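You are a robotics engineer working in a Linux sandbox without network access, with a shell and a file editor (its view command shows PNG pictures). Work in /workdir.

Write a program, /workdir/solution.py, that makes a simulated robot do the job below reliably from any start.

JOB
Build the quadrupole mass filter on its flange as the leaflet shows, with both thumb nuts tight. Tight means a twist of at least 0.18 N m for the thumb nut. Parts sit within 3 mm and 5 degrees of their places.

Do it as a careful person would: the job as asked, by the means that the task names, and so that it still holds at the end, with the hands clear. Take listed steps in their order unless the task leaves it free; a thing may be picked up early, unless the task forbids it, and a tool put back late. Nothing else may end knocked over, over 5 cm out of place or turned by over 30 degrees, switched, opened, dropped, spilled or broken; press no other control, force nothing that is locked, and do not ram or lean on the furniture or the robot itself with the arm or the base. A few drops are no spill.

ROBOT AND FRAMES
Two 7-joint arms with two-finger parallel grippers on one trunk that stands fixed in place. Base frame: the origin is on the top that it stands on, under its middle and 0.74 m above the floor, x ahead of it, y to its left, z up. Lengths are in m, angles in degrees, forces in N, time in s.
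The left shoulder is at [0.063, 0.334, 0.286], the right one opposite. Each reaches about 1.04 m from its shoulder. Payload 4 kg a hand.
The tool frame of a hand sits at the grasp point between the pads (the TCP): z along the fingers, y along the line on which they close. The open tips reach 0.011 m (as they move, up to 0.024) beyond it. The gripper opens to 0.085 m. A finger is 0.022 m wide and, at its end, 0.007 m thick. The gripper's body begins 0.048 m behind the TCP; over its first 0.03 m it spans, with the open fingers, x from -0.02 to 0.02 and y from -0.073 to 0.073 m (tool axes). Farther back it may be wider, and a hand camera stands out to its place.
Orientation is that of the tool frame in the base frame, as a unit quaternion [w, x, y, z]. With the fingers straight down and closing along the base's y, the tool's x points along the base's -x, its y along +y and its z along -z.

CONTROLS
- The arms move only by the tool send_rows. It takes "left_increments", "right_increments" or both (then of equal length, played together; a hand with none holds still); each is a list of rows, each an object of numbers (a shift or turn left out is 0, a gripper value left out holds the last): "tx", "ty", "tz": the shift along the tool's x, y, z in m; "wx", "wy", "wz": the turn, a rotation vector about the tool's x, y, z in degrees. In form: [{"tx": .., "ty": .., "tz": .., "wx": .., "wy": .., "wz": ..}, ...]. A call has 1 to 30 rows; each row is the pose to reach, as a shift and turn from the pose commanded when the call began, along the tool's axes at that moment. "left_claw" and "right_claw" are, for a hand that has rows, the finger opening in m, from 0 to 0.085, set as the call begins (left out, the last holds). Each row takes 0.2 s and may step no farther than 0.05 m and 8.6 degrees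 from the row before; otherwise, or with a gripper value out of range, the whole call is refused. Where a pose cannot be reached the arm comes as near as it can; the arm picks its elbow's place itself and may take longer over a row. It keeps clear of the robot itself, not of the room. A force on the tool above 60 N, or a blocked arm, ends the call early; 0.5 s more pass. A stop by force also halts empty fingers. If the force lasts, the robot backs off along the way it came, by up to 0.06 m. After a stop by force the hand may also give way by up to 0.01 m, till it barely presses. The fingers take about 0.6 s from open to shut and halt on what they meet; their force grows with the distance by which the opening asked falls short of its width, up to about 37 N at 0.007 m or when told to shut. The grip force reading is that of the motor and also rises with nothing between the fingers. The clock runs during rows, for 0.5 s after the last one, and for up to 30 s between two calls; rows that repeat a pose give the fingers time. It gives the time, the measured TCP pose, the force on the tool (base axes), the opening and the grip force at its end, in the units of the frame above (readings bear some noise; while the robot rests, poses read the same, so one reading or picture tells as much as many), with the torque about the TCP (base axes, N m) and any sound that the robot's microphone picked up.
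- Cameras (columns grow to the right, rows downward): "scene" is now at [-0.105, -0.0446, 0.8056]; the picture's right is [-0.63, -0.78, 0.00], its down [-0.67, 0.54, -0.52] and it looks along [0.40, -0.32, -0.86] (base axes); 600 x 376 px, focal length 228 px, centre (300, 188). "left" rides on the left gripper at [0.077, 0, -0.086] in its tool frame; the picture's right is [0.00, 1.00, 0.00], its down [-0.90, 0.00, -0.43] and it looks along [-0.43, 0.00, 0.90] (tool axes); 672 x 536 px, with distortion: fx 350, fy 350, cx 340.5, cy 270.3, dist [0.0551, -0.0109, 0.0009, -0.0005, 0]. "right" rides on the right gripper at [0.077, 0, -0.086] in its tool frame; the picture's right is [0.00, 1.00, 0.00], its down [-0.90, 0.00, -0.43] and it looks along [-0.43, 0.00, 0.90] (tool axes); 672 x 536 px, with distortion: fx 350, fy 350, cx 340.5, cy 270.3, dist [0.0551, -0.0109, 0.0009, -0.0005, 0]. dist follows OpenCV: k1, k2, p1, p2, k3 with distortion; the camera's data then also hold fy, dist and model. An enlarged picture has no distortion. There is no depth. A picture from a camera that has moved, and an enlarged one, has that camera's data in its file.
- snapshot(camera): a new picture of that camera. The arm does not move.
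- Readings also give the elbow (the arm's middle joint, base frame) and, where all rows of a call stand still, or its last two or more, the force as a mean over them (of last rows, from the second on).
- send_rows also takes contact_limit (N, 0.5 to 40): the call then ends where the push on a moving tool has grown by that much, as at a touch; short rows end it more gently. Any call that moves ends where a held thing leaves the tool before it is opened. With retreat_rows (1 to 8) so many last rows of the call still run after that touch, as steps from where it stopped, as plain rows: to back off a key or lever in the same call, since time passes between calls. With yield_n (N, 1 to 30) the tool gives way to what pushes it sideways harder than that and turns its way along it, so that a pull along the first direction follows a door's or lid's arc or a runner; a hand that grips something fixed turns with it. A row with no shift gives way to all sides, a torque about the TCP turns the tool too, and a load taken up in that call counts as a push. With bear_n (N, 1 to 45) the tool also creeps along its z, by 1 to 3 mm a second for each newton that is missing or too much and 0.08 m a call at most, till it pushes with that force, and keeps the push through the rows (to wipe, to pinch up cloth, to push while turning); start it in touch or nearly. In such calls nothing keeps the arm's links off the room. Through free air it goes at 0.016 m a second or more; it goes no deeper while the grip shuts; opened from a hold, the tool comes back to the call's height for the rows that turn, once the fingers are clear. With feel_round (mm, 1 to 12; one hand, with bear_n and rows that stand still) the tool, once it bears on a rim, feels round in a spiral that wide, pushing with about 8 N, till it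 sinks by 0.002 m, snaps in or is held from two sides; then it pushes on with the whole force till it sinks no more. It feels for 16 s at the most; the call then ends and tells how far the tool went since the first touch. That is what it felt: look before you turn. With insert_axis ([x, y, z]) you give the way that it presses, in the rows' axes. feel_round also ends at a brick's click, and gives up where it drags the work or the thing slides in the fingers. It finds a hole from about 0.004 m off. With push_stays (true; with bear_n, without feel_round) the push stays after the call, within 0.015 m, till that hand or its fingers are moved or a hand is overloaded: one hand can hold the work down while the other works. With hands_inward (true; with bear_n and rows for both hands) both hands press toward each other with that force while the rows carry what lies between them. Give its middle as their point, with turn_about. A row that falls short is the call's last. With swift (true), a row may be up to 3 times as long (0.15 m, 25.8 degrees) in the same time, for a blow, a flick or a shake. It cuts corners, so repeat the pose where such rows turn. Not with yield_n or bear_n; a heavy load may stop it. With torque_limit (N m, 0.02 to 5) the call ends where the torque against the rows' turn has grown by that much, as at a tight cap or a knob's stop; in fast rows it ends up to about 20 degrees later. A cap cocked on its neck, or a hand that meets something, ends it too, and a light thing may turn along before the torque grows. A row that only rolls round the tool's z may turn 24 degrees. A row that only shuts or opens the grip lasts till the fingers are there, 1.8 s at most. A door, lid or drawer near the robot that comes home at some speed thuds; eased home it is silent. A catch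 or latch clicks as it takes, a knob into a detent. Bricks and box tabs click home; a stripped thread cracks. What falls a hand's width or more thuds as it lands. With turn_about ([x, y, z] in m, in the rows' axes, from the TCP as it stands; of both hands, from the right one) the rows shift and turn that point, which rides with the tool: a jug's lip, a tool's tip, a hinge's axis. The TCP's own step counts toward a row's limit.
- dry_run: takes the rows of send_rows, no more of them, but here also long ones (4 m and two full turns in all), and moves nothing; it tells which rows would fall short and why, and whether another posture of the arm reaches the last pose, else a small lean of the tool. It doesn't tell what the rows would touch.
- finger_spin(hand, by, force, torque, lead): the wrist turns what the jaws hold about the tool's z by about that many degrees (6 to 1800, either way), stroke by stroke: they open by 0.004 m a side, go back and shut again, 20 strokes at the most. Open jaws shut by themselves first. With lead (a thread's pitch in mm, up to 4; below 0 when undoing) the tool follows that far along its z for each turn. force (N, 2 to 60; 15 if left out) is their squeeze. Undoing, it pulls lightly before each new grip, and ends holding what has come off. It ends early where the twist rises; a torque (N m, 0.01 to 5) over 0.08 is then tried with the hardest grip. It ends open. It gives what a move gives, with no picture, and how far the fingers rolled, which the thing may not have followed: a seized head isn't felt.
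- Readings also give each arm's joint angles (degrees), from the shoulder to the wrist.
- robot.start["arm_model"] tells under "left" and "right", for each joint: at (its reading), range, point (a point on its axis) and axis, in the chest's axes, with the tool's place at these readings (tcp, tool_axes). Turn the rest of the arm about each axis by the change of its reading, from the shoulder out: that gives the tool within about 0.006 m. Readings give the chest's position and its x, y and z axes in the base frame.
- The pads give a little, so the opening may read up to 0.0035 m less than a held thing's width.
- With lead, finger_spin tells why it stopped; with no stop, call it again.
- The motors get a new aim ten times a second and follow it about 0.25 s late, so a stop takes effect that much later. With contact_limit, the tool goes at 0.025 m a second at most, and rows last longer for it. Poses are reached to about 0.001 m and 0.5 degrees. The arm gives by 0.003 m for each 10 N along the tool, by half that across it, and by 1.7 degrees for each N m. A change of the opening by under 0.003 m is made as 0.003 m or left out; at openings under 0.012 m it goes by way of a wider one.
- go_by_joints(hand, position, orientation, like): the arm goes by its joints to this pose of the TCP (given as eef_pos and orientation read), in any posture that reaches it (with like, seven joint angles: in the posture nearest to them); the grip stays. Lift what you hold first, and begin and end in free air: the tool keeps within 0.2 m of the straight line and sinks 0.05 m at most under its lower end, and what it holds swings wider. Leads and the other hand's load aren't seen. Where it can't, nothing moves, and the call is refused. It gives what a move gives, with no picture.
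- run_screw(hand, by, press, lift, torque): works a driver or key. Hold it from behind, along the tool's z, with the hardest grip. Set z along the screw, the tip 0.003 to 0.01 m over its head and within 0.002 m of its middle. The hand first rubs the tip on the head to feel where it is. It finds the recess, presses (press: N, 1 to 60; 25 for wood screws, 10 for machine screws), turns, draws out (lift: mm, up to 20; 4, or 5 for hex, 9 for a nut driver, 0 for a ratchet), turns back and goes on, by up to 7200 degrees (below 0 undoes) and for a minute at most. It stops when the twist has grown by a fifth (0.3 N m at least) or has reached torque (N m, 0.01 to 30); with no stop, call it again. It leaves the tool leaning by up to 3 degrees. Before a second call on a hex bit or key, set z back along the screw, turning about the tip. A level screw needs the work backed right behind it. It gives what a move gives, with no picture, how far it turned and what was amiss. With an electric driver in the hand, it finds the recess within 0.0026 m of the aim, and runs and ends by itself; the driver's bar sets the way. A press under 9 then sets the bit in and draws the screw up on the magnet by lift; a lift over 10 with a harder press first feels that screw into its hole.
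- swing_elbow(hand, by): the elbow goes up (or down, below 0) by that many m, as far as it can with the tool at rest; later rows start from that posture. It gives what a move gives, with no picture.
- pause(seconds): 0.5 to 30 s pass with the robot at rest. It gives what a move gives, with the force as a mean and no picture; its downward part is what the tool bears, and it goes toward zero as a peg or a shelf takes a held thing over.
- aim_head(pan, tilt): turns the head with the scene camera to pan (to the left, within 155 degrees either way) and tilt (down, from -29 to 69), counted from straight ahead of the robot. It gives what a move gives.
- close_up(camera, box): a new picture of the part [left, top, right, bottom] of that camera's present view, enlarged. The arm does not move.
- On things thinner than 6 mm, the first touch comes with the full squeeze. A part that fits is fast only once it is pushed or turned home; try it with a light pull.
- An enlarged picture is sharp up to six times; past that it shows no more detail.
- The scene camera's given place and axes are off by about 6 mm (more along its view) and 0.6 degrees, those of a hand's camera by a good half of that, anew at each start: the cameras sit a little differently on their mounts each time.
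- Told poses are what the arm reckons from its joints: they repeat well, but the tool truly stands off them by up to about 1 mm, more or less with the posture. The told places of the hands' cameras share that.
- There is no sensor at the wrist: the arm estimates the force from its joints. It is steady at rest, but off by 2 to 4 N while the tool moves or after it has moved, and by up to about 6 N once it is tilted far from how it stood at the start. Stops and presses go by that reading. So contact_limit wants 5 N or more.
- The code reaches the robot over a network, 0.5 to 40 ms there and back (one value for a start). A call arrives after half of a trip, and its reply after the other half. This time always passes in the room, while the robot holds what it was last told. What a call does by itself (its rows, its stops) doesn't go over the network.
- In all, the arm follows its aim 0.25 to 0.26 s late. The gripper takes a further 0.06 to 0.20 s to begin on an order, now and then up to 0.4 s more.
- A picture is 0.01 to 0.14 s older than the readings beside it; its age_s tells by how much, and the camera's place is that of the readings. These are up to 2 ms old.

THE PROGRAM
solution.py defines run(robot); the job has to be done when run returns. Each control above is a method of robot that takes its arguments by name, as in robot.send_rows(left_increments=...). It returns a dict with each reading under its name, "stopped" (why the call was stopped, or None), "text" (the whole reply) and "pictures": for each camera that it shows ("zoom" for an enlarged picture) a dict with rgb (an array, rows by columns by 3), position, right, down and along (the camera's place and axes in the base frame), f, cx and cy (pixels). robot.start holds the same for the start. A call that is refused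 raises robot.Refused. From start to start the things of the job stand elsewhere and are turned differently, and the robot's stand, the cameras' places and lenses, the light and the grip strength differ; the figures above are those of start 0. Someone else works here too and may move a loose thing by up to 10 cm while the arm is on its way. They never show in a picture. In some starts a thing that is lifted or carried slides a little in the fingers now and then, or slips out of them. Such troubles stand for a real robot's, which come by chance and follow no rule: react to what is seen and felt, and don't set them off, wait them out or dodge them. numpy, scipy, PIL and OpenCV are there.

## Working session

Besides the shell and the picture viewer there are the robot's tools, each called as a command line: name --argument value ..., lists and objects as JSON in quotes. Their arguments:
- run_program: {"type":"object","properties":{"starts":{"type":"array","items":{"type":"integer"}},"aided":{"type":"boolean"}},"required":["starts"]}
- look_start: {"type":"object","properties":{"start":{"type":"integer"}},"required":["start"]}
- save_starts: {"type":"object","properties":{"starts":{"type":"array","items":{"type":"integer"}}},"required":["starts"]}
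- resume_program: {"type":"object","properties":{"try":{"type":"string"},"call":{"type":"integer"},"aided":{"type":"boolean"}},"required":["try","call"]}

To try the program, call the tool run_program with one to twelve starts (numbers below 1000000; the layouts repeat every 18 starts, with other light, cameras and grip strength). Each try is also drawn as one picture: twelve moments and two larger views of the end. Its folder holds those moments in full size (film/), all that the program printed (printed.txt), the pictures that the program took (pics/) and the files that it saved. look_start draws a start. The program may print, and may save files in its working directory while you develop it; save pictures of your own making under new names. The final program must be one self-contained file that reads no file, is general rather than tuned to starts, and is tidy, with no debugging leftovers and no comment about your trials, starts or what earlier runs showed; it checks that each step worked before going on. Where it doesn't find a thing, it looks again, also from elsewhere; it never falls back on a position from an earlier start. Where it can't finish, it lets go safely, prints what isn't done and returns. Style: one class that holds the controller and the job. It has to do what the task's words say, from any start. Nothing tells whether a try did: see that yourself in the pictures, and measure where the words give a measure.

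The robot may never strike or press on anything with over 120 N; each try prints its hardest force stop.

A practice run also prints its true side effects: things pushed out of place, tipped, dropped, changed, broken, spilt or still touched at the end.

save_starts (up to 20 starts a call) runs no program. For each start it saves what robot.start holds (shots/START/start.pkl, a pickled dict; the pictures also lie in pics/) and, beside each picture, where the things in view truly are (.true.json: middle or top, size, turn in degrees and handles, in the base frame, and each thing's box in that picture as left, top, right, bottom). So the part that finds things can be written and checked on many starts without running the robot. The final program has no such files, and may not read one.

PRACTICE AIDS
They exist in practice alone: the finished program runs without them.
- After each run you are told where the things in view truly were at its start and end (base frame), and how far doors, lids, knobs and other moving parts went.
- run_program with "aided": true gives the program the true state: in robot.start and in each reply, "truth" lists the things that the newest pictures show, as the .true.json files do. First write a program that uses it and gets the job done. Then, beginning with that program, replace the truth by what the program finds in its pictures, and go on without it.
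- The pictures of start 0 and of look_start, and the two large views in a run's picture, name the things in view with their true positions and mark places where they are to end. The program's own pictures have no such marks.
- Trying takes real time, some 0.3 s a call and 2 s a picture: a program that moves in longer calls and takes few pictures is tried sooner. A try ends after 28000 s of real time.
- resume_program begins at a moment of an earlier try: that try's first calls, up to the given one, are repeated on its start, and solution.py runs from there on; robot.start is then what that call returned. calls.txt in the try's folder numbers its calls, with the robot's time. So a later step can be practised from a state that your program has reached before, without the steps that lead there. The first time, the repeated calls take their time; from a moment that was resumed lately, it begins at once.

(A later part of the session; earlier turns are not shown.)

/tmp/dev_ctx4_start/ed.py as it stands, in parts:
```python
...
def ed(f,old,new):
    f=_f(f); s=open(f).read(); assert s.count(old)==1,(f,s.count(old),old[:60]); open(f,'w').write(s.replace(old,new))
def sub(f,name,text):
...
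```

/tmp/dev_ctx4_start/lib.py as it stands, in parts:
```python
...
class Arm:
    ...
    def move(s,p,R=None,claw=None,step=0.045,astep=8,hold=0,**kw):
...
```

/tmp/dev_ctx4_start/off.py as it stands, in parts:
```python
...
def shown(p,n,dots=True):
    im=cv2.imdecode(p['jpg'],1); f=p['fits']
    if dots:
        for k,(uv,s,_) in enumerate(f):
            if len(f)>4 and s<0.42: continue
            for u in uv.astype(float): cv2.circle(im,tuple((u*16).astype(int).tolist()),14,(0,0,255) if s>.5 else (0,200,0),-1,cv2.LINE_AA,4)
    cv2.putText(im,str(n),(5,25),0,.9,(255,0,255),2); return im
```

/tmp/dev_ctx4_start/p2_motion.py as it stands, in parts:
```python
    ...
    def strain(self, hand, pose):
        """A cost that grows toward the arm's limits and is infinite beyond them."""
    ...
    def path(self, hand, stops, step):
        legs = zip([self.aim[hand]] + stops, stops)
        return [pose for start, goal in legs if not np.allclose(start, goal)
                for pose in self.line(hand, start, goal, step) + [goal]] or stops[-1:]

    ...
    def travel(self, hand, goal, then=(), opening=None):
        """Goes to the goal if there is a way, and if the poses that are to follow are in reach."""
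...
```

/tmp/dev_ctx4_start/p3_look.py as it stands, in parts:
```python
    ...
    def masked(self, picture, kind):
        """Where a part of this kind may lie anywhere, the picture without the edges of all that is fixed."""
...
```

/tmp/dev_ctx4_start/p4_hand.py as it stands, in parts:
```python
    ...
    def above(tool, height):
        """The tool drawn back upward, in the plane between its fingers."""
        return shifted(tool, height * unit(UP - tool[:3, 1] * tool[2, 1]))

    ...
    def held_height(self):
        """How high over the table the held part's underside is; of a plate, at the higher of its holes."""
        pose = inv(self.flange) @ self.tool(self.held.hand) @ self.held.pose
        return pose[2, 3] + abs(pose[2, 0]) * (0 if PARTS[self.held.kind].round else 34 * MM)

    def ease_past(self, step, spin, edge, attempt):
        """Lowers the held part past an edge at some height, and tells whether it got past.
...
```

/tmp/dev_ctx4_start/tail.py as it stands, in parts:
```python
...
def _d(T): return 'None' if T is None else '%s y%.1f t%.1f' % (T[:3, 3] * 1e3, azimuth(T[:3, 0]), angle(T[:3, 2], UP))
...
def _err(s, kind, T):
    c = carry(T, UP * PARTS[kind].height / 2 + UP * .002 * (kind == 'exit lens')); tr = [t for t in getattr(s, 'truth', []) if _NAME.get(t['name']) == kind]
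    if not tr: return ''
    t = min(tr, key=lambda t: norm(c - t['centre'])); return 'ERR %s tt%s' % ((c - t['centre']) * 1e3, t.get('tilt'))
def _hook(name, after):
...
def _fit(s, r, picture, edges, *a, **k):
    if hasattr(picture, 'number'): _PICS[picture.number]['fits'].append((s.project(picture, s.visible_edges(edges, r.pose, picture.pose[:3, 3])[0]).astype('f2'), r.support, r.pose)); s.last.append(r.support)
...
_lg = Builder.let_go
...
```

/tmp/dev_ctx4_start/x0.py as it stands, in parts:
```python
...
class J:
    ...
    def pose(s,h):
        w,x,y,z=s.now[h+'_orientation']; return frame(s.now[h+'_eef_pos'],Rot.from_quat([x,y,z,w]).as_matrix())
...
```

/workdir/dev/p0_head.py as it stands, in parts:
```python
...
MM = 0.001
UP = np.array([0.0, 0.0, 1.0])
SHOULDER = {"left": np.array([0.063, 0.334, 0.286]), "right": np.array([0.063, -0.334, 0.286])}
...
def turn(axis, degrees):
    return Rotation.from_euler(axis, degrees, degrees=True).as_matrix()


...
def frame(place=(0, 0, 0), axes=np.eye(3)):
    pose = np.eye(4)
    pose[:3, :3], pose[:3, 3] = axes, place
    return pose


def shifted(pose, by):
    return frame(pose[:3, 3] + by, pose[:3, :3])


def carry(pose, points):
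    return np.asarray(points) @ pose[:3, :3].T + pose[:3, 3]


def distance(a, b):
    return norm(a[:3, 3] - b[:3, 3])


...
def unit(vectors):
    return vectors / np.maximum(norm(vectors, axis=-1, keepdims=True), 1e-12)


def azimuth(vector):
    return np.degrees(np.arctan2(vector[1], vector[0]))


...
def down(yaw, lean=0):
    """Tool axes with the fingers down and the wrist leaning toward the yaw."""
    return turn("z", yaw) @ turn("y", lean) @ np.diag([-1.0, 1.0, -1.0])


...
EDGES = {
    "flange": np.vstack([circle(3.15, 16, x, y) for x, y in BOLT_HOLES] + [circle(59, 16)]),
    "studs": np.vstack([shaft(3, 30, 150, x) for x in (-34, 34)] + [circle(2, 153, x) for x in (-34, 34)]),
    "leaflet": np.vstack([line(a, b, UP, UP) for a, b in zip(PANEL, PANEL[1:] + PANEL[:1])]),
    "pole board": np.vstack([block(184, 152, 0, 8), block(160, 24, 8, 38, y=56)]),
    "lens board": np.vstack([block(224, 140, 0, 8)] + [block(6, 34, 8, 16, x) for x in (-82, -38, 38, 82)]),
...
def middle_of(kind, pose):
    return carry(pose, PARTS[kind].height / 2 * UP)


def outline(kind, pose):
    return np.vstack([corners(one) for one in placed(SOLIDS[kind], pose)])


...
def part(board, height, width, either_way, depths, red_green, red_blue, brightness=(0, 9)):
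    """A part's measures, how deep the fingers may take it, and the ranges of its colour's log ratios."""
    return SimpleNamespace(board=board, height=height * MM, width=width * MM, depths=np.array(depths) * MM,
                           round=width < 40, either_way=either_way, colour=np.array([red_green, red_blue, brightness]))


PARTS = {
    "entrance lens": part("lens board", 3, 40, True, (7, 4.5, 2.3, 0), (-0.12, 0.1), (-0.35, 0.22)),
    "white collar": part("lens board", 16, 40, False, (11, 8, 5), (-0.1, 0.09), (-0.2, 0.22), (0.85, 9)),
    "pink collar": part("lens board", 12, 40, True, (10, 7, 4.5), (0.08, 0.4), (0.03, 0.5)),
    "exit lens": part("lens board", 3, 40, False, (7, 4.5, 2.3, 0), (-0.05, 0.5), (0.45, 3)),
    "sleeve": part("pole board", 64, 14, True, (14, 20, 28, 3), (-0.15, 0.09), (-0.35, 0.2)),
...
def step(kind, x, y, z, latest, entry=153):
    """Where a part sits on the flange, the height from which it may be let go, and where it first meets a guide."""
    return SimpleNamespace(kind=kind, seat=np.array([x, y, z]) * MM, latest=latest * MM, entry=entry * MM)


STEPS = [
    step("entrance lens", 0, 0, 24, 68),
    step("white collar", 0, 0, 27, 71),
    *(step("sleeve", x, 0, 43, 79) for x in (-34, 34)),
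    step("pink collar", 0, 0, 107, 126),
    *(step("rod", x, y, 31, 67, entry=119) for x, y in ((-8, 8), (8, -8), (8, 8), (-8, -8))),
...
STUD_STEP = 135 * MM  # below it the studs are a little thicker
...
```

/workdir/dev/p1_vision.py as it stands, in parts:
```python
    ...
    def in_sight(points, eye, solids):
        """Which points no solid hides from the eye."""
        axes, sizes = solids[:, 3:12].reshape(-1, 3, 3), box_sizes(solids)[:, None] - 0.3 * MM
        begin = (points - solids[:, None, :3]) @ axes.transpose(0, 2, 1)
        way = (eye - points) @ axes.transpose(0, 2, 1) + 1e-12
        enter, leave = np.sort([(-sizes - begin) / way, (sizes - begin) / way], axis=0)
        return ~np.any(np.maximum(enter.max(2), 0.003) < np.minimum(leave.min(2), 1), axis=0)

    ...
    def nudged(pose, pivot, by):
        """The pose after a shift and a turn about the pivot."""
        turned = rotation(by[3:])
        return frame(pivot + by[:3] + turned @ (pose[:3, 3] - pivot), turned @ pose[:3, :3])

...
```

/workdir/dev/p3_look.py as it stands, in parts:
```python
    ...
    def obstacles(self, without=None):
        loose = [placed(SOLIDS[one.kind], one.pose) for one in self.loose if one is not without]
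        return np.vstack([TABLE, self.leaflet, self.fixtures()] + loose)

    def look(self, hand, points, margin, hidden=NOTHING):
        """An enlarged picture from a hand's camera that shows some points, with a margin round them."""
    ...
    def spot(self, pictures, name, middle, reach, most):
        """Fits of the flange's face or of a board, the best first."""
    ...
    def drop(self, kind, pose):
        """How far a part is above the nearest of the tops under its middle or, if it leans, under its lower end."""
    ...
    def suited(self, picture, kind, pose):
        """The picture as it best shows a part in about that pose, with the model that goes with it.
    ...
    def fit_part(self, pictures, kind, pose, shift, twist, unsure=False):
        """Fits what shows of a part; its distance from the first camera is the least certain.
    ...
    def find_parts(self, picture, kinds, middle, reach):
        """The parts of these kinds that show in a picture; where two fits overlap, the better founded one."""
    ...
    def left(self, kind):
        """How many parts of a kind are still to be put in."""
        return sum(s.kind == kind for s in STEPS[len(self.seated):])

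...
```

```bash
cd /workdir; cat dev/p5_job.py; cat dev/tail.py dev/chaos.py dev/build.sh dev/ed.py
```

```text
    # ---- The job ----

    def prepare(self):
        """Finds the flange and the boards, and calibrates the hands' cameras."""
        for hand in SHOULDER:
            self.park(hand)
        self.find_leaflet()
        for pan, tilt in ((-25, 60), (-40, 55), (0, 55), (-10, 68)):
            self.robot.aim_head(pan=pan, tilt=tilt)
            pictures, middle = self.overview(), np.array([0.42, -0.15, 0])
            for board in self.leads:
                self.leads[board] = [fit.pose[:3, 3] for fit in self.spot(pictures, board, middle, 0.6, 4)[:2]]
            for fit in self.spot(pictures, "flange", middle, 0.55, 4)[:2]:
                self.flange = fit.pose
                if fit.support > 0.4 and all(self.calibrate(hand) or self.calibrate(hand) for hand in ("right", "left")):
                    return
            for hand in SHOULDER:
                self.park(hand)
        raise RuntimeError("the flange is not to be seen")

    def recover(self):
        """After a setback: puts down what is held, and draws the working hand clear."""
        if self.held:
            hand = self.held.hand
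            try:
                self.rise(hand)
                self.set_down()
            except (RuntimeError, self.robot.Refused) as setback:
                print(f"Setback: {setback}.")
        for hand in SHOULDER:
            if hand not in self.parked and not self.held:
                self.rise(hand)

    def install(self, step):
        """Puts a part into its seat; each round begins with a look at how far that has come."""
        self.released = []
        for attempt in range(16):
            try:
                near = any(norm((place - self.flange[:3, 3])[:2]) < 0.09 for place in self.released)
                pose = self.inspect(step) if near else None
                height = None if pose is None else (inv(self.flange) @ pose)[2, 3]
                if pose is None:
                    grasp = self.approach(self.locate(step.kind, attempt), step, detour=5)
                    self.take(grasp)
                    if not self.move(grasp.hand, shifted(self.aim[grasp.hand], 36 * MM * UP), 0.008, contact_limit=15):
                        raise RuntimeError(f"the {step.kind} does not come free")
                    if grasp.direct:
                        self.carry_to_flange(step)
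                        self.lower(step, *self.enter(step))
                    else:
                        self.set_down()
                elif abs(height - step.seat[2]) < 2 * MM:
                    self.seated.append(step)
                    return
                elif step.kind == "nut" and height < THREAD_START + 2 * MM:
                    self.run_down(step, height)
                else:
                    self.free(step, pose)
            except (RuntimeError, self.robot.Refused) as setback:
                print(f"Setback: {setback}.")
                self.recover()
        raise RuntimeError(f"the {step.kind} is not in its seat")

    def free(self, step, pose):
        """Takes hold of a part that hangs above its seat, and works it down."""
        grasp = self.approach([SimpleNamespace(kind=step.kind, pose=pose, merit=0)], step, detour=np.inf)
        self.take(grasp)
        held = inv(self.flange) @ self.aim[grasp.hand] @ self.held.pose
        spin = frame(axes=turn("z", azimuth(held[:3, 0])))
        options = self.placings(grasp.hand, step, grasp.hold)
        release = min(options, key=lambda option: norm(option[1] - spin))[2]
        any(self.ease_past(step, spin, max(held[2, 3], release + 6 * MM), attempt) for attempt in range(4))
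        self.lower(step, spin, release)

    def straddle(self, step, height):
        """Sets open fingers round a nut on its stud, with room to turn; gives the hand."""
        model = PARTS["nut"]
        place = carry(self.flange, np.r_[step.seat[:2], height + model.height - 10 * MM + fingertip(model.width)])
        tools = {hand: frame(place, down(azimuth(SHOULDER[hand] - place) + 60)) for hand in SHOULDER}
        for hand in sorted(tools, key=lambda hand: self.strain(hand, tools[hand]) + (hand in self.parked)):
            if self.travel(hand, shifted(tools[hand], 25 * MM * UP), [tools[hand]], model.width + 10 * MM):
                if self.move(hand, tools[hand], 0.004, contact_limit=8):
                    return hand
                break
        raise RuntimeError("the fingers do not get round the nut")

    def run_down(self, step, height):
        """Spins a nut down its thread until it meets the lens."""
        hand = self.straddle(step, height)
        lowest = self.aim[hand][2, 3] - (height - step.seat[2]) - MM
        for _ in range(6):
            self.now = self.robot.finger_spin(hand=hand, by=720, force=15, torque=0.25, lead=1.0)
            self.aim[hand] = self.tool(hand)
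            if self.now["stopped"] or self.aim[hand][2, 3] < lowest:
                break
        self.rise(hand)
        self.unwind(hand)

    def wring(self, step):
        """Turns a seated nut on with the hardest grip, and tells whether it is tight.

        It is, once it bears twice the twist that is asked for, or stands still while its corners prise the fingers open.
        """
        hand = self.straddle(step, step.seat[2])
        self.move(hand, self.aim[hand], opening=0)
        slack = self.robot.pause(seconds=0.5)[hand + "_wrist_torque"][2]
        twists, widths, tight = [0.0], [self.now[hand + "_gripper_width"]], False
        while not tight and len(twists) < 22 and self.move(hand, self.aim[hand] @ frame(axes=turn("z", 5))):
            twists.append(self.now[hand + "_wrist_torque"][2] - slack)
            widths.append(self.now[hand + "_gripper_width"])
            prised = widths[-1] > min(widths) + 0.6 * MM and np.ptp(twists) > TIGHT
            tight = prised or min(twists[-2:]) > 2.3 * TIGHT
        self.move(hand, self.aim[hand], opening=PARTS["nut"].width + 10 * MM)
        self.rise(hand)
        self.unwind(hand)
        return tight

    def tighten(self, step):
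        for attempt in range(5):
            try:
                self.inspect(step)
                if attempt:
                    self.run_down(step, step.seat[2] + MM)
                if self.wring(step):
                    return
            except (RuntimeError, self.robot.Refused) as setback:
                print(f"Setback: {setback}.")
                self.recover()
        raise RuntimeError("a thumb nut is not tight")

    def build(self):
        try:
            self.prepare()
            self.locate("rod", 0)
            for step in STEPS:
                self.install(step)
            for step in STEPS[-2:]:
                self.tighten(step)
            print("The mass filter is built, and both thumb nuts are tight.")
        except (RuntimeError, self.robot.Refused) as failure:
            missing = [step.kind for step in STEPS[len(self.seated):]] + ["tightening the nuts"]
            print(f"Not finished: {failure}. Still to do: {', '.join(missing)}.")
            self.recover()
        for hand in SHOULDER:
            with suppress(RuntimeError, self.robot.Refused):
                self.park(hand)


def run(robot):
    Builder(robot).build()


# ---- DEV HOOKS ----
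import time as _t, pickle as _p, traceback as _tb
np.set_printoptions(precision=1, suppress=True, linewidth=200)
_TQ = []; _LOG = open("dev.txt", "w"); _N = [0]; _PICS = []
_NAME = {'entrance lens':'entrance lens','white pole collar':'white collar','pink pole collar':'pink collar','exit lens':'exit lens','pole rod':'rod','long sleeve':'sleeve','short spacer':'spacer','thumb nut':'nut'}
def _d(T): return 'None' if T is None else '%s y%.1f t%.1f' % (T[:3, 3] * 1e3, azimuth(T[:3, 0]), angle(T[:3, 2], UP))
def _say(s, *a): print('%6.1f #%d' % (s.now['time'], _N[0]), *a, file=_LOG, flush=True)
def _err(s, kind, T):
    c = carry(T, UP * PARTS[kind].height / 2 + UP * .002 * (kind == 'exit lens')); tr = [t for t in getattr(s, 'truth', []) if _NAME.get(t['name']) == kind]
    if not tr: return ''
    t = min(tr, key=lambda t: norm(c - t['centre'])); return 'ERR %s tt%s' % ((c - t['centre']) * 1e3, t.get('tilt'))
def _hook(name, after):
    f = getattr(Builder, name)
    def g(s, *a, **k):
        t = _t.process_time()
        try: r = f(s, *a, **k)
        except Exception as e:
            if not getattr(e, 'told', 0): _say(s, 'RAISE in', name, repr(e)); e.told = 1
            raise
        m = after(s, r, *a, **k)
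        if m: _say(s, name, m, '(%.1fs)' % (_t.process_time() - t))
        return r
    setattr(Builder, name, g)
def _look(s, r, hand, *a, **k):
    r.number = len(_PICS); _PICS.append(dict(jpg=cv2.imencode('.jpg', np.ascontiguousarray(r.rgb[..., ::-1]), [1, 93])[1], pose=r.pose, f=r.f, centre=r.centre, margin=cv2.imencode('.png', (r.margin > 0).astype('u1'))[1], tool=s.tool(hand), hand=hand, fits=[], time=s.now['time'], call=_N[0], truth=getattr(s, 'truth', None),
        state=dict(leaflet=s.leaflet, flange=s.flange, boards=dict(s.boards), seated=len(s.seated), astray=dict(s.astray), held=s.held and SimpleNamespace(**vars(s.held)), loose=[SimpleNamespace(**vars(o)) for o in s.loose], mounts=dict(s.mounts), lenses={h: dict(pose=l.pose, f=l.f, centre=l.centre) for h, l in s.lenses.items()})))
    s.last = []
def _fit(s, r, picture, edges, *a, **k):
    if hasattr(picture, 'number'): _PICS[picture.number]['fits'].append((s.project(picture, s.visible_edges(edges, r.pose, picture.pose[:3, 3])[0]).astype('f2'), r.support, r.pose)); s.last.append(r.support)
def _sup(s): return 'pic%d sup %s' % (len(_PICS) - 1, ' '.join('%.2f' % v for v in getattr(s, 'last', [])[-6:]))
_hook('look', _look); _hook('fit', _fit)
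_hook('play', lambda s, r, h, poses, *a, **k: None if r else 'MISS %s %s off %s F %s J %s' % (h, (s.now['stopped'] or '')[:50], (s.tool(h)[:3, 3] - poses[-1][:3, 3]) * 1e3, s.now[h + '_ft_force'], s.now[h + '_joint angles']))
_hook('in_reach', lambda s, r, h, stops: None if r else 'NO %s %s' % (h, _d(stops[-1])))
_hook('solve_mount', lambda s, r, *a: None) if 0 else None
_hook('calibrate', lambda s, r, h: '%s %s mount %s %s flange %s' % (h, r, s.mounts[h][:3, 3] * 1e3, np.degrees(rotation_vector(s.mounts[h][:3, :3])), _d(s.flange)))
_hook('find_leaflet', lambda s, r: str([(l[:3] * 1e3, azimuth(l[3:6])) for l in s.leaflet]))
_hook('prepare', lambda s, r: str({k: [(v * 1e3).astype(int).tolist() for v in l] for k, l in s.leads.items()}))
_hook('survey', lambda s, r, place, *a: 'pic%d at %s boards %s: ' % (len(_PICS) - 1, place * 1e3, [k[0] for k in s.boards]) + '; '.join('%s %s t%.0f s%.2f' % (o.kind[:4], (middle_of(o.kind, o.pose) * 1e3).astype(int), angle(o.pose[:3, 2], UP), o.support) for o in r if o.kind == STEPS[len(s.seated)].kind) + ' TRUE ' + ' '.join('%s t%s' % ((np.array(t['centre']) * 1e3).astype(int), t['tilt']) for t in getattr(s, 'truth', []) if _NAME.get(t['name']) == STEPS[len(s.seated)].kind))
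_hook('approach', lambda s, g, *a, **k: ('' if g.direct else 'DETOUR ') + '%s %s %s lean %.0f hold %s open %.0f %s %s' % (g.hand, g.part.kind, _d(g.part.pose), angle(g.hold[:3, 2], -UP) * np.sign(-g.hold[0, 2] + 1e-9), carry(g.hold, UP * fingertip(PARTS[g.part.kind].width)) * 1e3, g.opening * 1e3, _sup(s), _err(s, g.part.kind, g.part.pose)))
_hook('take', lambda s, r, g: 'w %.1f' % (s.now[g.hand + '_gripper_width'] * 1e3))
_hook('measure_flange', lambda s, r, h: '%s %s %s' % (r, _d(s.flange), _sup(s)))
_hook('check_grip', lambda s, r, h: '%s in flange %s %s' % (_sup(s), _d(inv(s.flange) @ s.tool(h) @ s.held.pose), _err(s, s.held.kind, s.tool(h) @ s.held.pose)))
_hook('enter', lambda s, r, st: 'spin %.0f release %.1f' % (azimuth(r[0][:3, 0]), r[1] * 1e3))
_lg = Builder.let_go
def _let(s): _say(s, 'let_go at %.1f F %s' % (s.held_height() * 1e3, s.now[s.held.hand + '_ft_force'])); _lg(s)
Builder.let_go = _let
_hook('inspect', lambda s, r, st: '%s %s %s %s' % (st.kind, _d(None if r is None else inv(s.flange) @ r), _sup(s), '' if r is None else _err(s, st.kind, r)))
for _n in ('install', 'free', 'run_down', 'tighten'): _hook(_n, lambda s, r, st, *a: 'DONE ' + st.kind)
_hook('set_down', lambda s, r: str({k: v * 1e3 for k, v in s.astray.items()}))
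for _n in ('recover', 'carry_to_flange', 'locate', 'travel', 'park'): _hook(_n, lambda s, r, *a, **k: None)
def _wr(s, r, st):
    m = '%s %s' % (r, ' '.join(_TQ)); _TQ.clear(); return m
_hook('wring', _wr)
class _Spy:
    def __init__(s, r): s.r = r; s.start = r.start; s.Refused = r.Refused
    def __getattr__(s, n):
        def g(**k):
            r = getattr(s.r, n)(**k); _N[0] += 1
            if 'truth' in r and n == 'close_up': s.b.truth = r['truth']
            if n == 'finger_spin': _say(s.b, 'spin', r['stopped'], r[k['hand'] + '_eef_pos'], r[k['hand'] + '_wrist_torque'])
            if r.get('sound') or 'thud' in r.get('text', '') or 'crack' in r.get('text', ''): _say(s.b, 'SOUND', [l for l in r['text'].split('\n') if 'thud' in l or 'sound' in l or 'crack' in l])
            if len(s.b.seated) == 14 and n in ('send_rows', 'pause'): _TQ.extend('%.2f/%.1f' % (r[h + '_wrist_torque'][2], r[h + '_gripper_width'] * 1e3) for h in SHOULDER if r[h + '_gripper_width'] < .027)
            return r
        return g
def run(robot):
    spy = _Spy(robot); b = spy.b = Builder(spy)
    try: b.build()
    except Exception: _tb.print_exc(file=_LOG); print(_tb.format_exc()[-600:])
    finally: _p.dump(_PICS, open('pics.pkl', 'wb')); _say(b, 'END cpu %.0f' % _t.process_time()); _LOG.close()


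# ---- CHAOS: deliberate drops ----
import os as _os
_P = {'entrance lens': .4, 'white collar': .7, 'sleeve': .6, 'pink collar': .5, 'rod': .4, 'spacer': .7, 'exit lens': .7, 'nut': .8}
_R = np.random.default_rng(); _C = {'n': None, 'step': -1}
_take, _play, _insp, _ease = Builder.take, Builder.play, Builder.inspect, Builder.ease_past
def _take2(s, g):
    _take(s, g); _C['n'] = None
    if _C['step'] != len(s.seated):
        _C['step'] = len(s.seated)
        if _R.random() < _P[g.part.kind]: _C['n'] = int(_R.integers(8, 26))
def _play2(s, hand, poses, opening=None, **k):
    if not s.held or _C['n'] is None or hand != s.held.hand: return _play(s, hand, poses, opening, **k)
    if _C['n'] >= len(poses): _C['n'] -= len(poses); return _play(s, hand, poses, opening, **k)
    n, _C['n'] = _C['n'], None
    if n: _play(s, hand, poses[:n], opening, **k)
    _say(s, 'CHAOS drop', s.held.kind, _d(s.tool(hand) @ s.held.pose))
    _play(s, hand, poses[n:n + 1], PARTS[s.held.kind].width + .006)
    return _play(s, hand, [s.aim[hand]] * 2, 0)
def _ease2(s, *a): _C['n'] = None; return _ease(s, *a)
def _insp2(s, st):
    r = _insp(s, st)
    if r is not None and st.kind == 'nut' and r[2, 3] < THREAD_START + .002: return s.flange @ frame(st.seat)
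    return r
Builder.take, Builder.play, Builder.inspect, Builder.ease_past = _take2, _play2, _insp2, _ease2
Builder.tighten = lambda s, st: None
#!/bin/sh
cd /workdir
cat dev/p0_head.py dev/p0_init.py dev/p1_*.py dev/p2_*.py dev/p3_*.py dev/p4_*.py dev/p5_*.py > solution.py
[ "$1" = final ] || cat dev/tail.py >> solution.py
[ -n "$2" ] && cat "$2" >> solution.py
python3 -m py_compile solution.py && wc -l solution.py; rm -rf __pycache__
"""ed(file, old, new): exact single replacement; sub(file, name, text): replaces a whole method."""
import re,glob
def _f(f): return glob.glob('/workdir/dev/%s*.py'%f)[0]
def ed(f,old,new):
    f=_f(f); s=open(f).read(); assert s.count(old)==1,(f,s.count(old),old[:60]); open(f,'w').write(s.replace(old,new))
def sub(f,name,text):
    f=_f(f); s=open(f).read()
    m=re.search(r'(    @staticmethod\n)?    def %s\(.*?(?=\n    @staticmethod|\n    def |\n\n\ndef |\Z)'%name,s,re.S); assert m,name
    body=text.strip('\n')+'\n' if text.strip() else ''
    tail=s[m.end():]
    if tail.startswith('\n\n\ndef'): body=body.rstrip('\n')
    if not body: tail=tail[1:]
    open(f,'w').write(s[:m.start()]+body+tail)
```

```bash
cd /workdir; cat > /tmp/e1.py <<'EOF'
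import sys; sys.path.insert(0,'/workdir/dev')
from ed import ed, sub
# 3: open at once after a slip
sub('p2','part_with','''
    def let_go(self):
        """Opens the fingers on the held part, and gives the place where it left them."""
        held, self.held = self.held, None
        self.released.append(middle_of(held.kind, self.tool(held.hand) @ held.pose))
        self.move(held.hand, self.aim[held.hand], opening=PARTS[held.kind].width + 7 * MM)
        return self.released[-1]
''')
sub('p2','check_hold','''
    def check_hold(self, hand):
        """If the held part is gone, the fingers open at once, lest they catch on something."""
        if self.held and self.now[hand + "_gripper_width"] < PARTS[self.held.kind].width - 4.5 * MM:
            kind = self.held.kind
            self.astray[kind] = self.let_go()
            raise RuntimeError(f"the {kind} slipped out of the fingers")
''')
sub('p4','let_go','')
ed('p4','''        self.let_go()
        self.astray[kind] = self.released.pop()
''','''        self.astray[kind] = self.let_go()
        self.released.pop()
''')
# 4: thin plates
sub('p4','take','''
    def take(self, grasp):
        """Goes down to a part and shuts the fingers on it; beside a thin one they brush the top that it lies on."""
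        hand, one, model = grasp.hand, grasp.part, PARTS[grasp.part.kind]
        thin = model.height < 5 * MM and abs(self.drop(one.kind, one.pose)) < 2 * MM
        tool = shifted(one.pose @ grasp.grip, -1.8 * MM * thin * UP)
        self.move(hand, self.above(tool, 25 * MM))
        self.move(hand, tool, 0.005, contact_limit=8)
        if distance(self.tool(hand), tool) > 2.5 * MM:
            raise RuntimeError(f"the fingers met something on their way to the {one.kind}")
        self.move(hand, self.aim[hand], opening=0 if model.round else model.width - 12 * MM)
        self.forget(one)
        if abs(self.now[hand + "_gripper_width"] - model.width) > 2.5 * MM:
            self.move(hand, self.aim[hand], opening=grasp.opening)
            raise RuntimeError(f"the fingers did not shut on the {one.kind}")
        self.held = SimpleNamespace(kind=one.kind, hand=hand, pose=inv(grasp.hold))
''')
# 1: approach
ed('p4','''            fit = self.fit_part(self.masked(picture, one.kind), one.kind, one.pose, 1.5, 2 if model.round else 4)
            if fit.support < 0.48:
                parts, self.loose = ([other for other in group if other is not one] for group in (parts, self.loose))
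''','''            looks = [self.suited(picture, one.kind, one.pose)] + one.looks
            fit = self.fit_part(looks, one.kind, one.pose, 1.5, 2 if model.round else 4)
            if fit.support < (0.36 if one.looks else 0.48):
                parts = [other for other in parts if other is not one]
                self.forget(one)
''')
ed('p5','SimpleNamespace(kind=step.kind, pose=pose, merit=0)], step, detour=np.inf)','SimpleNamespace(kind=step.kind, pose=pose, merit=0, looks=[])], step, np.inf)')
# 5: check_grip
ed('p3','''            picture = self.look(hand, outline(kind, pose), 35 * MM)
            for degrees in range(-40, 41, 8):
                guess = self.nudged(pose, pivot, np.r_[0, 0, 0, np.radians(degrees) * tool[:3, 1]])
                best = max(best, fit(fit(guess, 6, 4).pose, 1, 0.8), key=lambda fit: fit.merit)
        if best.support < 0.42:
''','''            picture = self.look(hand, outline(kind, pose), 35 * MM)
            guesses = [self.nudged(pose, pivot, np.r_[0, 0, 0, np.radians(degrees) * tool[:3, 1]])
                       for degrees in range(-40, 41, 8)]
            far = max((fit(fit(guess, 6, 4).pose, 1, 0.8) for guess in guesses), key=lambda fit: fit.merit)
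            if far.support > best.support + 0.12:
                best = far
        if best.support < 0.35:
''')
# 6: exit lens
ed('p4','''        if step.entry > STUD_STEP > step.latest and self.held_height() > STUD_STEP - 3 * MM:
            any(self.ease_past(step, spin, STUD_STEP, attempt) for attempt in range(8))
''','''        if step.entry > STUD_STEP > max(release, step.seat[2]) - 1.5 * MM and self.held_height() > STUD_STEP - 3 * MM:
            attempts = 8 if step.latest < STUD_STEP else 1
            any(self.ease_past(step, spin, STUD_STEP, attempt) for attempt in range(attempts))
''')
ed('p4','max(release, step.seat[2]) - 1.5 * MM','release - MM')
# 7: carry
ed('p4','''                    options.append((cost + self.strain(hand, tool) - 6 * shown.mean() + 4 * np.hypot(x, y), tool))
''','''                    way = distance(self.aim[hand], tool) + np.hypot(x, y)
                    options.append((cost + self.strain(hand, tool) - 6 * min(shown.mean(), 0.85) + 4 * way, tool))
''')
# 9: colour
ed('p3','''        red, green, blue = np.median(cv2.remap(picture.rgb, at, None, cv2.INTER_LINEAR)[0], axis=0) + 5.0
''','''        shown = cv2.remap(picture.margin, at, None, cv2.INTER_NEAREST) > 1
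        if shown.mean() < 0.3:
            return False
        red, green, blue = np.median(cv2.remap(picture.rgb, at, None, cv2.INTER_LINEAR)[shown], axis=0) + 5.0
''')
# 2: examine
sub('p3','watch','''
    def watch(self, point, away, views, hands=SHOULDER, worth=None):
        """Brings a camera before a point and gives its hand, or None.

        Each view is a bearing from the arm's side, a tilt from the vertical and a roll. The best comes first,
        unless a function tells the worth of each place for the camera.
        """
        options = []
        for hand, (rank, (bearing, tilt, roll)) in product(hands, enumerate(views)):
            toward = azimuth(SHOULDER[hand] - point)
            sight = turn("z", toward + bearing) @ turn("y", tilt) @ turn("z", -bearing)
            eye, axes = point + away * sight[:, 2], sight @ down(-roll, 10)
            goal = frame(eye - axes @ self.lenses[hand].pose[:3, 3], axes)
            cost = self.strain(hand, goal) + 0.8 * (hand in self.parked) + (-worth(eye) if worth else 0.3 * rank)
            options.append((cost, hand, goal))
        for cost, hand, goal in sorted(options, key=lambda option: option[0]):
            if cost < np.inf and self.travel(hand, goal):
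                return hand
        return None
''')
sub('p3','survey','''
    def known(self, kind):
        return [one for one in self.loose if one.kind == kind]

    def forget(self, one):
        self.loose = [other for other in self.loose if other is not one]

    def survey(self, place, kinds, attempt):
        """Looks at a place from above, and renews what is known of the boards and parts there."""
        place, roll = np.r_[place[:2], 0.03], (0, 60, -60, 110, -110)[attempt % 5]
        hand = self.watch(place, 0.33, [(0, tilt, roll) for tilt in (5, -8, 18, 30, -20)])
        if hand is None:
            return
        picture = self.look(hand, place, 0.135, self.leaflet)
        for name in {PARTS[kind].board for kind in kinds}:
            for fit in self.spot([picture], name, place, 0.25, 3)[:1]:
                if fit.support > 0.5:
                    self.boards[name] = fit.pose
        found = self.find_parts(picture, [kind for kind in kinds if self.left(kind)], place, 0.18)
        self.loose = found + [one for one in self.loose
                              if one.kind not in kinds or norm((one.pose[:3, 3] - place)[:2]) > 0.15]

    def doubtful(self, kind):
        """Those parts that have left their board and that one look from above does not place for sure."""
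        return [one for one in self.known(kind) if kind in self.astray and not one.looks and not (
            one.support > 0.55 and one.pose[2, 2] > 0.998 and abs(self.drop(kind, one.pose)) < 1.5 * MM)]

    def examine(self, one):
        """Looks at a part from a second side; it is forgotten unless both looks show it."""
        kind, middle, screens = one.kind, middle_of(one.kind, one.pose), self.obstacles(one)[1:]
        points, first = carry(one.pose, EDGES[kind][::4, :3] * MM), unit(one.first_look.pose[:3, 3] - middle)
        length = one.pose[:3, 2] * PARTS[kind].round * norm(one.pose[:2, 2])

        def worth(eye):
            apart = unit(eye - middle) - first
            return 12 * self.in_sight(points, eye, screens).mean() * min(norm(apart - length * (apart @ length)), 0.4)

        hand = self.watch(middle, 0.25, [(bearing, 25, 0) for bearing in range(0, 360, 30)], worth=worth)
        if hand:
            pictures = one.first_look, self.look(hand, outline(kind, one.pose), 25 * MM)
            one.looks = [self.suited(picture, kind, one.pose) for picture in pictures]
            vars(one).update(vars(self.fit_part(one.looks, kind, one.pose, 2, 8, unsure=True)))
            if one.support < 0.36:
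                self.forget(one)
''')
sub('p3','locate','''
    def locate(self, kind, attempt):
        """Finds the loose parts of a kind: where one was lost, on their board, or anywhere on the table.

        With each second attempt it looks at one more place before it settles for what it has seen.
        Parts that have fallen over are given alone, since they may be in the way of the others.
        """
        board = PARTS[kind].board
        kinds = [other for other in PARTS if PARTS[other].board == board]
        places = [self.astray[kind]] if kind in self.astray else []
        places += [self.boards[board][:3, 3]] if board in self.boards else self.leads[board]
        raster = np.array(list(product(np.arange(0.06, 0.9, 0.16), np.arange(-0.32, 0.05, 0.17), [0])))
        places += sorted(raster, key=lambda place: norm(place - (places or [self.flange[:3, 3]])[0]))
        for number, place in enumerate(places):
            if number == 1:
                self.astray.setdefault(kind, places[0])
            self.survey(place, kinds, attempt)
            for middle in [middle_of(kind, one.pose) for one in self.doubtful(kind)][:1]:
                if norm((middle - place)[:2]) > 0.07:
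                    self.survey(middle, kinds, attempt)
            for one in self.doubtful(kind):
                self.examine(one)
            known = self.known(kind)
            if known and number >= attempt // 2:
                known = [one for one in known if one.pose[2, 2] < 0.9] or known
                if number:
                    self.astray[kind] = max(known, key=lambda one: one.merit).pose[:3, 3]
                return known
        raise RuntimeError(f"no {kind} is to be seen")
''')
EOF
python3 /tmp/e1.py; sed -n '/def lower/,/def rise/p' dev/p4_hand.py; cat dev/off.py dev/story.py dev/see.py
```

```text
    def lower(self, step, spin, release):
        """Slides the held part down its guide, lets it go and draws the hand clear."""
        hand = self.held.hand
        if step.entry > STUD_STEP > release - MM and self.held_height() > STUD_STEP - 3 * MM:
            attempts = 8 if step.latest < STUD_STEP else 1
            any(self.ease_past(step, spin, STUD_STEP, attempt) for attempt in range(attempts))
        if release < self.held_height() - MM:
            self.move(hand, self.seat_pose(step, spin, release), 0.004, contact_limit=8)
        self.let_go()
        self.rise(hand)

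    def rise(self, hand):
import pickle,time,sys,os
os.chdir('/workdir')
import glob
src=''.join(open(f).read() for f in sorted(glob.glob('dev/p[0-9]_*.py')))
exec(compile(src,'src','exec'))
B=object.__new__(Builder); B.leaflet=NOTHING; B.dice=np.random.default_rng(0)
np.set_printoptions(precision=2,suppress=True,linewidth=200)
def load(r): return pickle.load(open(f'runs/{r}/log.pkl','rb'))
def draw(pic,items,scale=1):
    im=np.ascontiguousarray(cv2.resize(pic.rgb,None,fx=scale,fy=scale,interpolation=cv2.INTER_CUBIC)[...,::-1])
    for e,T in items:
        P,_=B.visible_edges(e,T,pic.pose[:3,3])
        for u in (B.project(pic,P)+0.5)*scale-0.5: cv2.circle(im,tuple((u*16).astype(int).tolist()),16,(0,0,255),-1,cv2.LINE_AA,4)
    return im
def sheet(ims,cols,w,name='view/a.png'):
    h=int(w*max(i.shape[0]/i.shape[1] for i in ims)); out=np.zeros((h*((len(ims)+cols-1)//cols),w*cols,3),np.uint8)
    for k,i in enumerate(ims):
        j=cv2.resize(i,(w,int(i.shape[0]*w/i.shape[1])),interpolation=cv2.INTER_AREA); out[k//cols*h:k//cols*h+j.shape[0],k%cols*w:k%cols*w+w]=j
    cv2.imwrite(name,out)
def desc(T): return '%s yaw %.1f tilt %.1f'%(T[:3,3]*1e3,azimuth(T[:3,0]),angle(T[:3,2],UP))
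FL=np.vstack([EDGES['flange'],EDGES['studs']])
def calib(log,hand,x,verbose=True):
    sight=[]; ims=[]
    for e in log:
        if e[0]!='F' or e[1]!=hand: continue
        pic=B.prepared(e[3]); c=B.search([pic],EDGES['flange'],np.eye(4),.016,np.array([x,-.19]),.1,.001,range(-22,23,3),1)
        f=B.fit(pic,FL,c[0],(1.5,1.5,4),(.7,.7,1.5)); f=B.fit(pic,FL,f.pose,(1.5,1.5,4),(.7,.7,1.5)); sight.append((pic.pose,inv(pic.pose)@f.pose)); ims.append(draw(pic,[(FL,f.pose)]))
        if verbose: print('%.2f'%f.support,end=' ')
    m,F,err=B.solve_mount(sight,frame((x,-.19,0)))
    if verbose: print(hand,m[:3,3]*1e3,Rotation.from_matrix(m[:3,:3]).as_rotvec(degrees=True),desc(F),'err %.1f'%err)
    return m,F,ims
def profile(items,fn,vals,reach=0.00015):
    """support of an edge group fn(v) for each value v over (pic,pose) items"""
    out=[]
    for v in vals:
        e=fn(*v) if isinstance(v,tuple) else fn(v); sc=[]
        for pic,T in items:
            s=B.edge_offsets(pic,np.vstack([e,e]),T,reach)
            if s is not None: sc.append(np.mean(s.merit*np.exp(-.5*(s.offset/max(0.0001,.5*s.pixel))**2)))
        out.append(np.mean(sc) if sc else 0)
    return np.array(out)
def peaks(name,items,fn,*ranges,n=3):
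    vals=list(product(*ranges)); sc=profile(items,fn,vals).reshape([len(r) for r in ranges])
    from scipy.ndimage import maximum_filter
    idx=np.argwhere(sc==maximum_filter(sc,3)); idx=sorted(map(tuple,idx),key=lambda i:-sc[i])[:n]
    print(name,[([round(float(r[j]),2) for r,j in zip(ranges,i)],round(float(sc[i]),2)) for i in idx])
A=np.arange
NAME={'entrance lens':'entrance lens','white pole collar':'white collar','pink pole collar':'pink collar','exit lens':'exit lens','pole rod':'rod','long sleeve':'sleeve','short spacer':'spacer','thumb nut':'nut'}
HT={'entrance lens':3,'white collar':16,'pink collar':12,'exit lens':3,'rod':100,'sleeve':64,'spacer':15,'nut':15}
def truths(s):
    import json; d={}
    for f in glob.glob(f'shots/{s%18}/pics/*.true.json'):
        for t in json.load(open(f))['things']:
            if t['name'] in NAME: d[NAME[t['name']],tuple(t['centre'])]=t
    return d
def pics(r):
    r=glob.glob(f'runs/{r}*')[0]; return pickle.load(open(r+'/pics.pkl','rb'))
def reload(p):
    rgb=cv2.imdecode(p['jpg'],1)[...,::-1].copy(); a=p['pose']
    pic=B.prepared(dict(rgb=rgb,right=a[:3,0],down=a[:3,1],along=a[:3,2],position=a[:3,3],f=p['f'],cx=p['centre'][0]+.5,cy=p['centre'][1]+.5))
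    pic.margin=cv2.distanceTransform(cv2.imdecode(p['margin'],0),cv2.DIST_L2,3)
    st=p['state']; B.flange,B.boards,B.seated,B.astray,B.held,B.loose,B.mounts=st['flange'],dict(st['boards']),STEPS[:st['seated']],dict(st['astray']),st['held'],st['loose'],st['mounts']
    B.leaflet=st.get('leaflet',NOTHING); B.lenses={h:SimpleNamespace(**l) for h,l in st['lenses'].items()}
    return pic
def shown(p,n,dots=True):
    im=cv2.imdecode(p['jpg'],1); f=p['fits']
    if dots:
        for k,(uv,s,_) in enumerate(f):
            if len(f)>4 and s<0.42: continue
            for u in uv.astype(float): cv2.circle(im,tuple((u*16).astype(int).tolist()),14,(0,0,255) if s>.5 else (0,200,0),-1,cv2.LINE_AA,4)
    cv2.putText(im,str(n),(5,25),0,.9,(255,0,255),2); return im
"""story.py RUNPREFIX: what followed each drop"""
import sys,glob,re
w=int(sys.argv[2]) if len(sys.argv)>2 else 0
for d in sorted(glob.glob('/workdir/runs/%s*'%sys.argv[1])):
    print('==',d.split('/')[-1]); on=False; buf=[]
    for l in list(open(d+'/dev.txt'))+['0 #0 EOF']:
        if not on and ('CHAOS' in l or 'RAISE' in l or 'Traceback' in l): on=True; buf=[]
        if on: buf.append(l.rstrip())
        if on and ('install DONE' in l or 'EOF' in l):
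            on=False; ok='DONE' in l; R=[re.search(r"in (\w+)",x).group(1) for x in buf if 'RAISE' in x]
            ap=[re.sub(r'.*approach ','',x).split(' hold')[0] for x in buf if ' approach ' in x and 'RAISE' not in x]
            print('OK  ' if ok else 'FAIL',buf[0].split()[0],re.sub(r'\s+',' ',re.sub(r".*(CHAOS drop|RuntimeError)",'',buf[0]))[:52],'| surveys',sum(' survey ' in x for x in buf),','.join(R[1:]),'|',' > '.join(re.sub(r'\s+',' ',a) for a in ap[:3]))
            if w and not ok: print('\n'.join(x[:w] for x in buf if 'in_reach' not in x and 'measure_fl' not in x))
# usage: see.py run cols width n n n...   (negative cols: no dots)
exec(open('/workdir/dev/off.py').read())
P=pics(sys.argv[1]); c=int(sys.argv[2]); sheet([shown(P[int(n)],n,c>0) for n in sys.argv[4:]],abs(c),int(sys.argv[3]))
```

```bash
cd /workdir; cat > /tmp/e2.py <<'EOF'
s=open('/workdir/dev/tail.py').read()
def r(a,b):
    global s
    assert s.count(a)==1,a
    s=s.replace(a,b)
r("""def _fit(s, r, picture, edges, *a, **k):
    if hasattr(picture, 'number'): _PICS""","""def _fit(s, r, pictures, edges, *a, **k):
  for picture in pictures:
    if hasattr(picture, 'number'): _PICS""")
r("for o in r if o.kind == STEPS[len(s.seated)].kind)","for o in s.loose if o.kind == STEPS[len(s.seated)].kind)")
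r("s.now[s.held.hand + '_ft_force'])); _lg(s)","s.now[s.held.hand + '_ft_force'])); return _lg(s)")
r("loose=[SimpleNamespace(**vars(o)) for o in s.loose]","loose=[SimpleNamespace(kind=o.kind, pose=o.pose, merit=o.merit, support=o.support, looks=[]) for o in s.loose]")
r("_hook('take',","_hook('examine', lambda s, r, o: 'pic%d %s %s s%.2f %s' % (len(_PICS) - 1, middle_of(o.kind, o.pose) * 1e3, _d(o.pose), o.support, _err(s, o.kind, o.pose)))\n_hook('take',")
open('/workdir/dev/tail.py','w').write(s)
EOF
python3 /tmp/e2.py; rm -rf runs/*/pics; dev/build.sh dev dev/chaos.py; df -h /workdir | tail -1
```

```text
1592 solution.py
/dev/vda        252G  2.8G   79G   4% /
```

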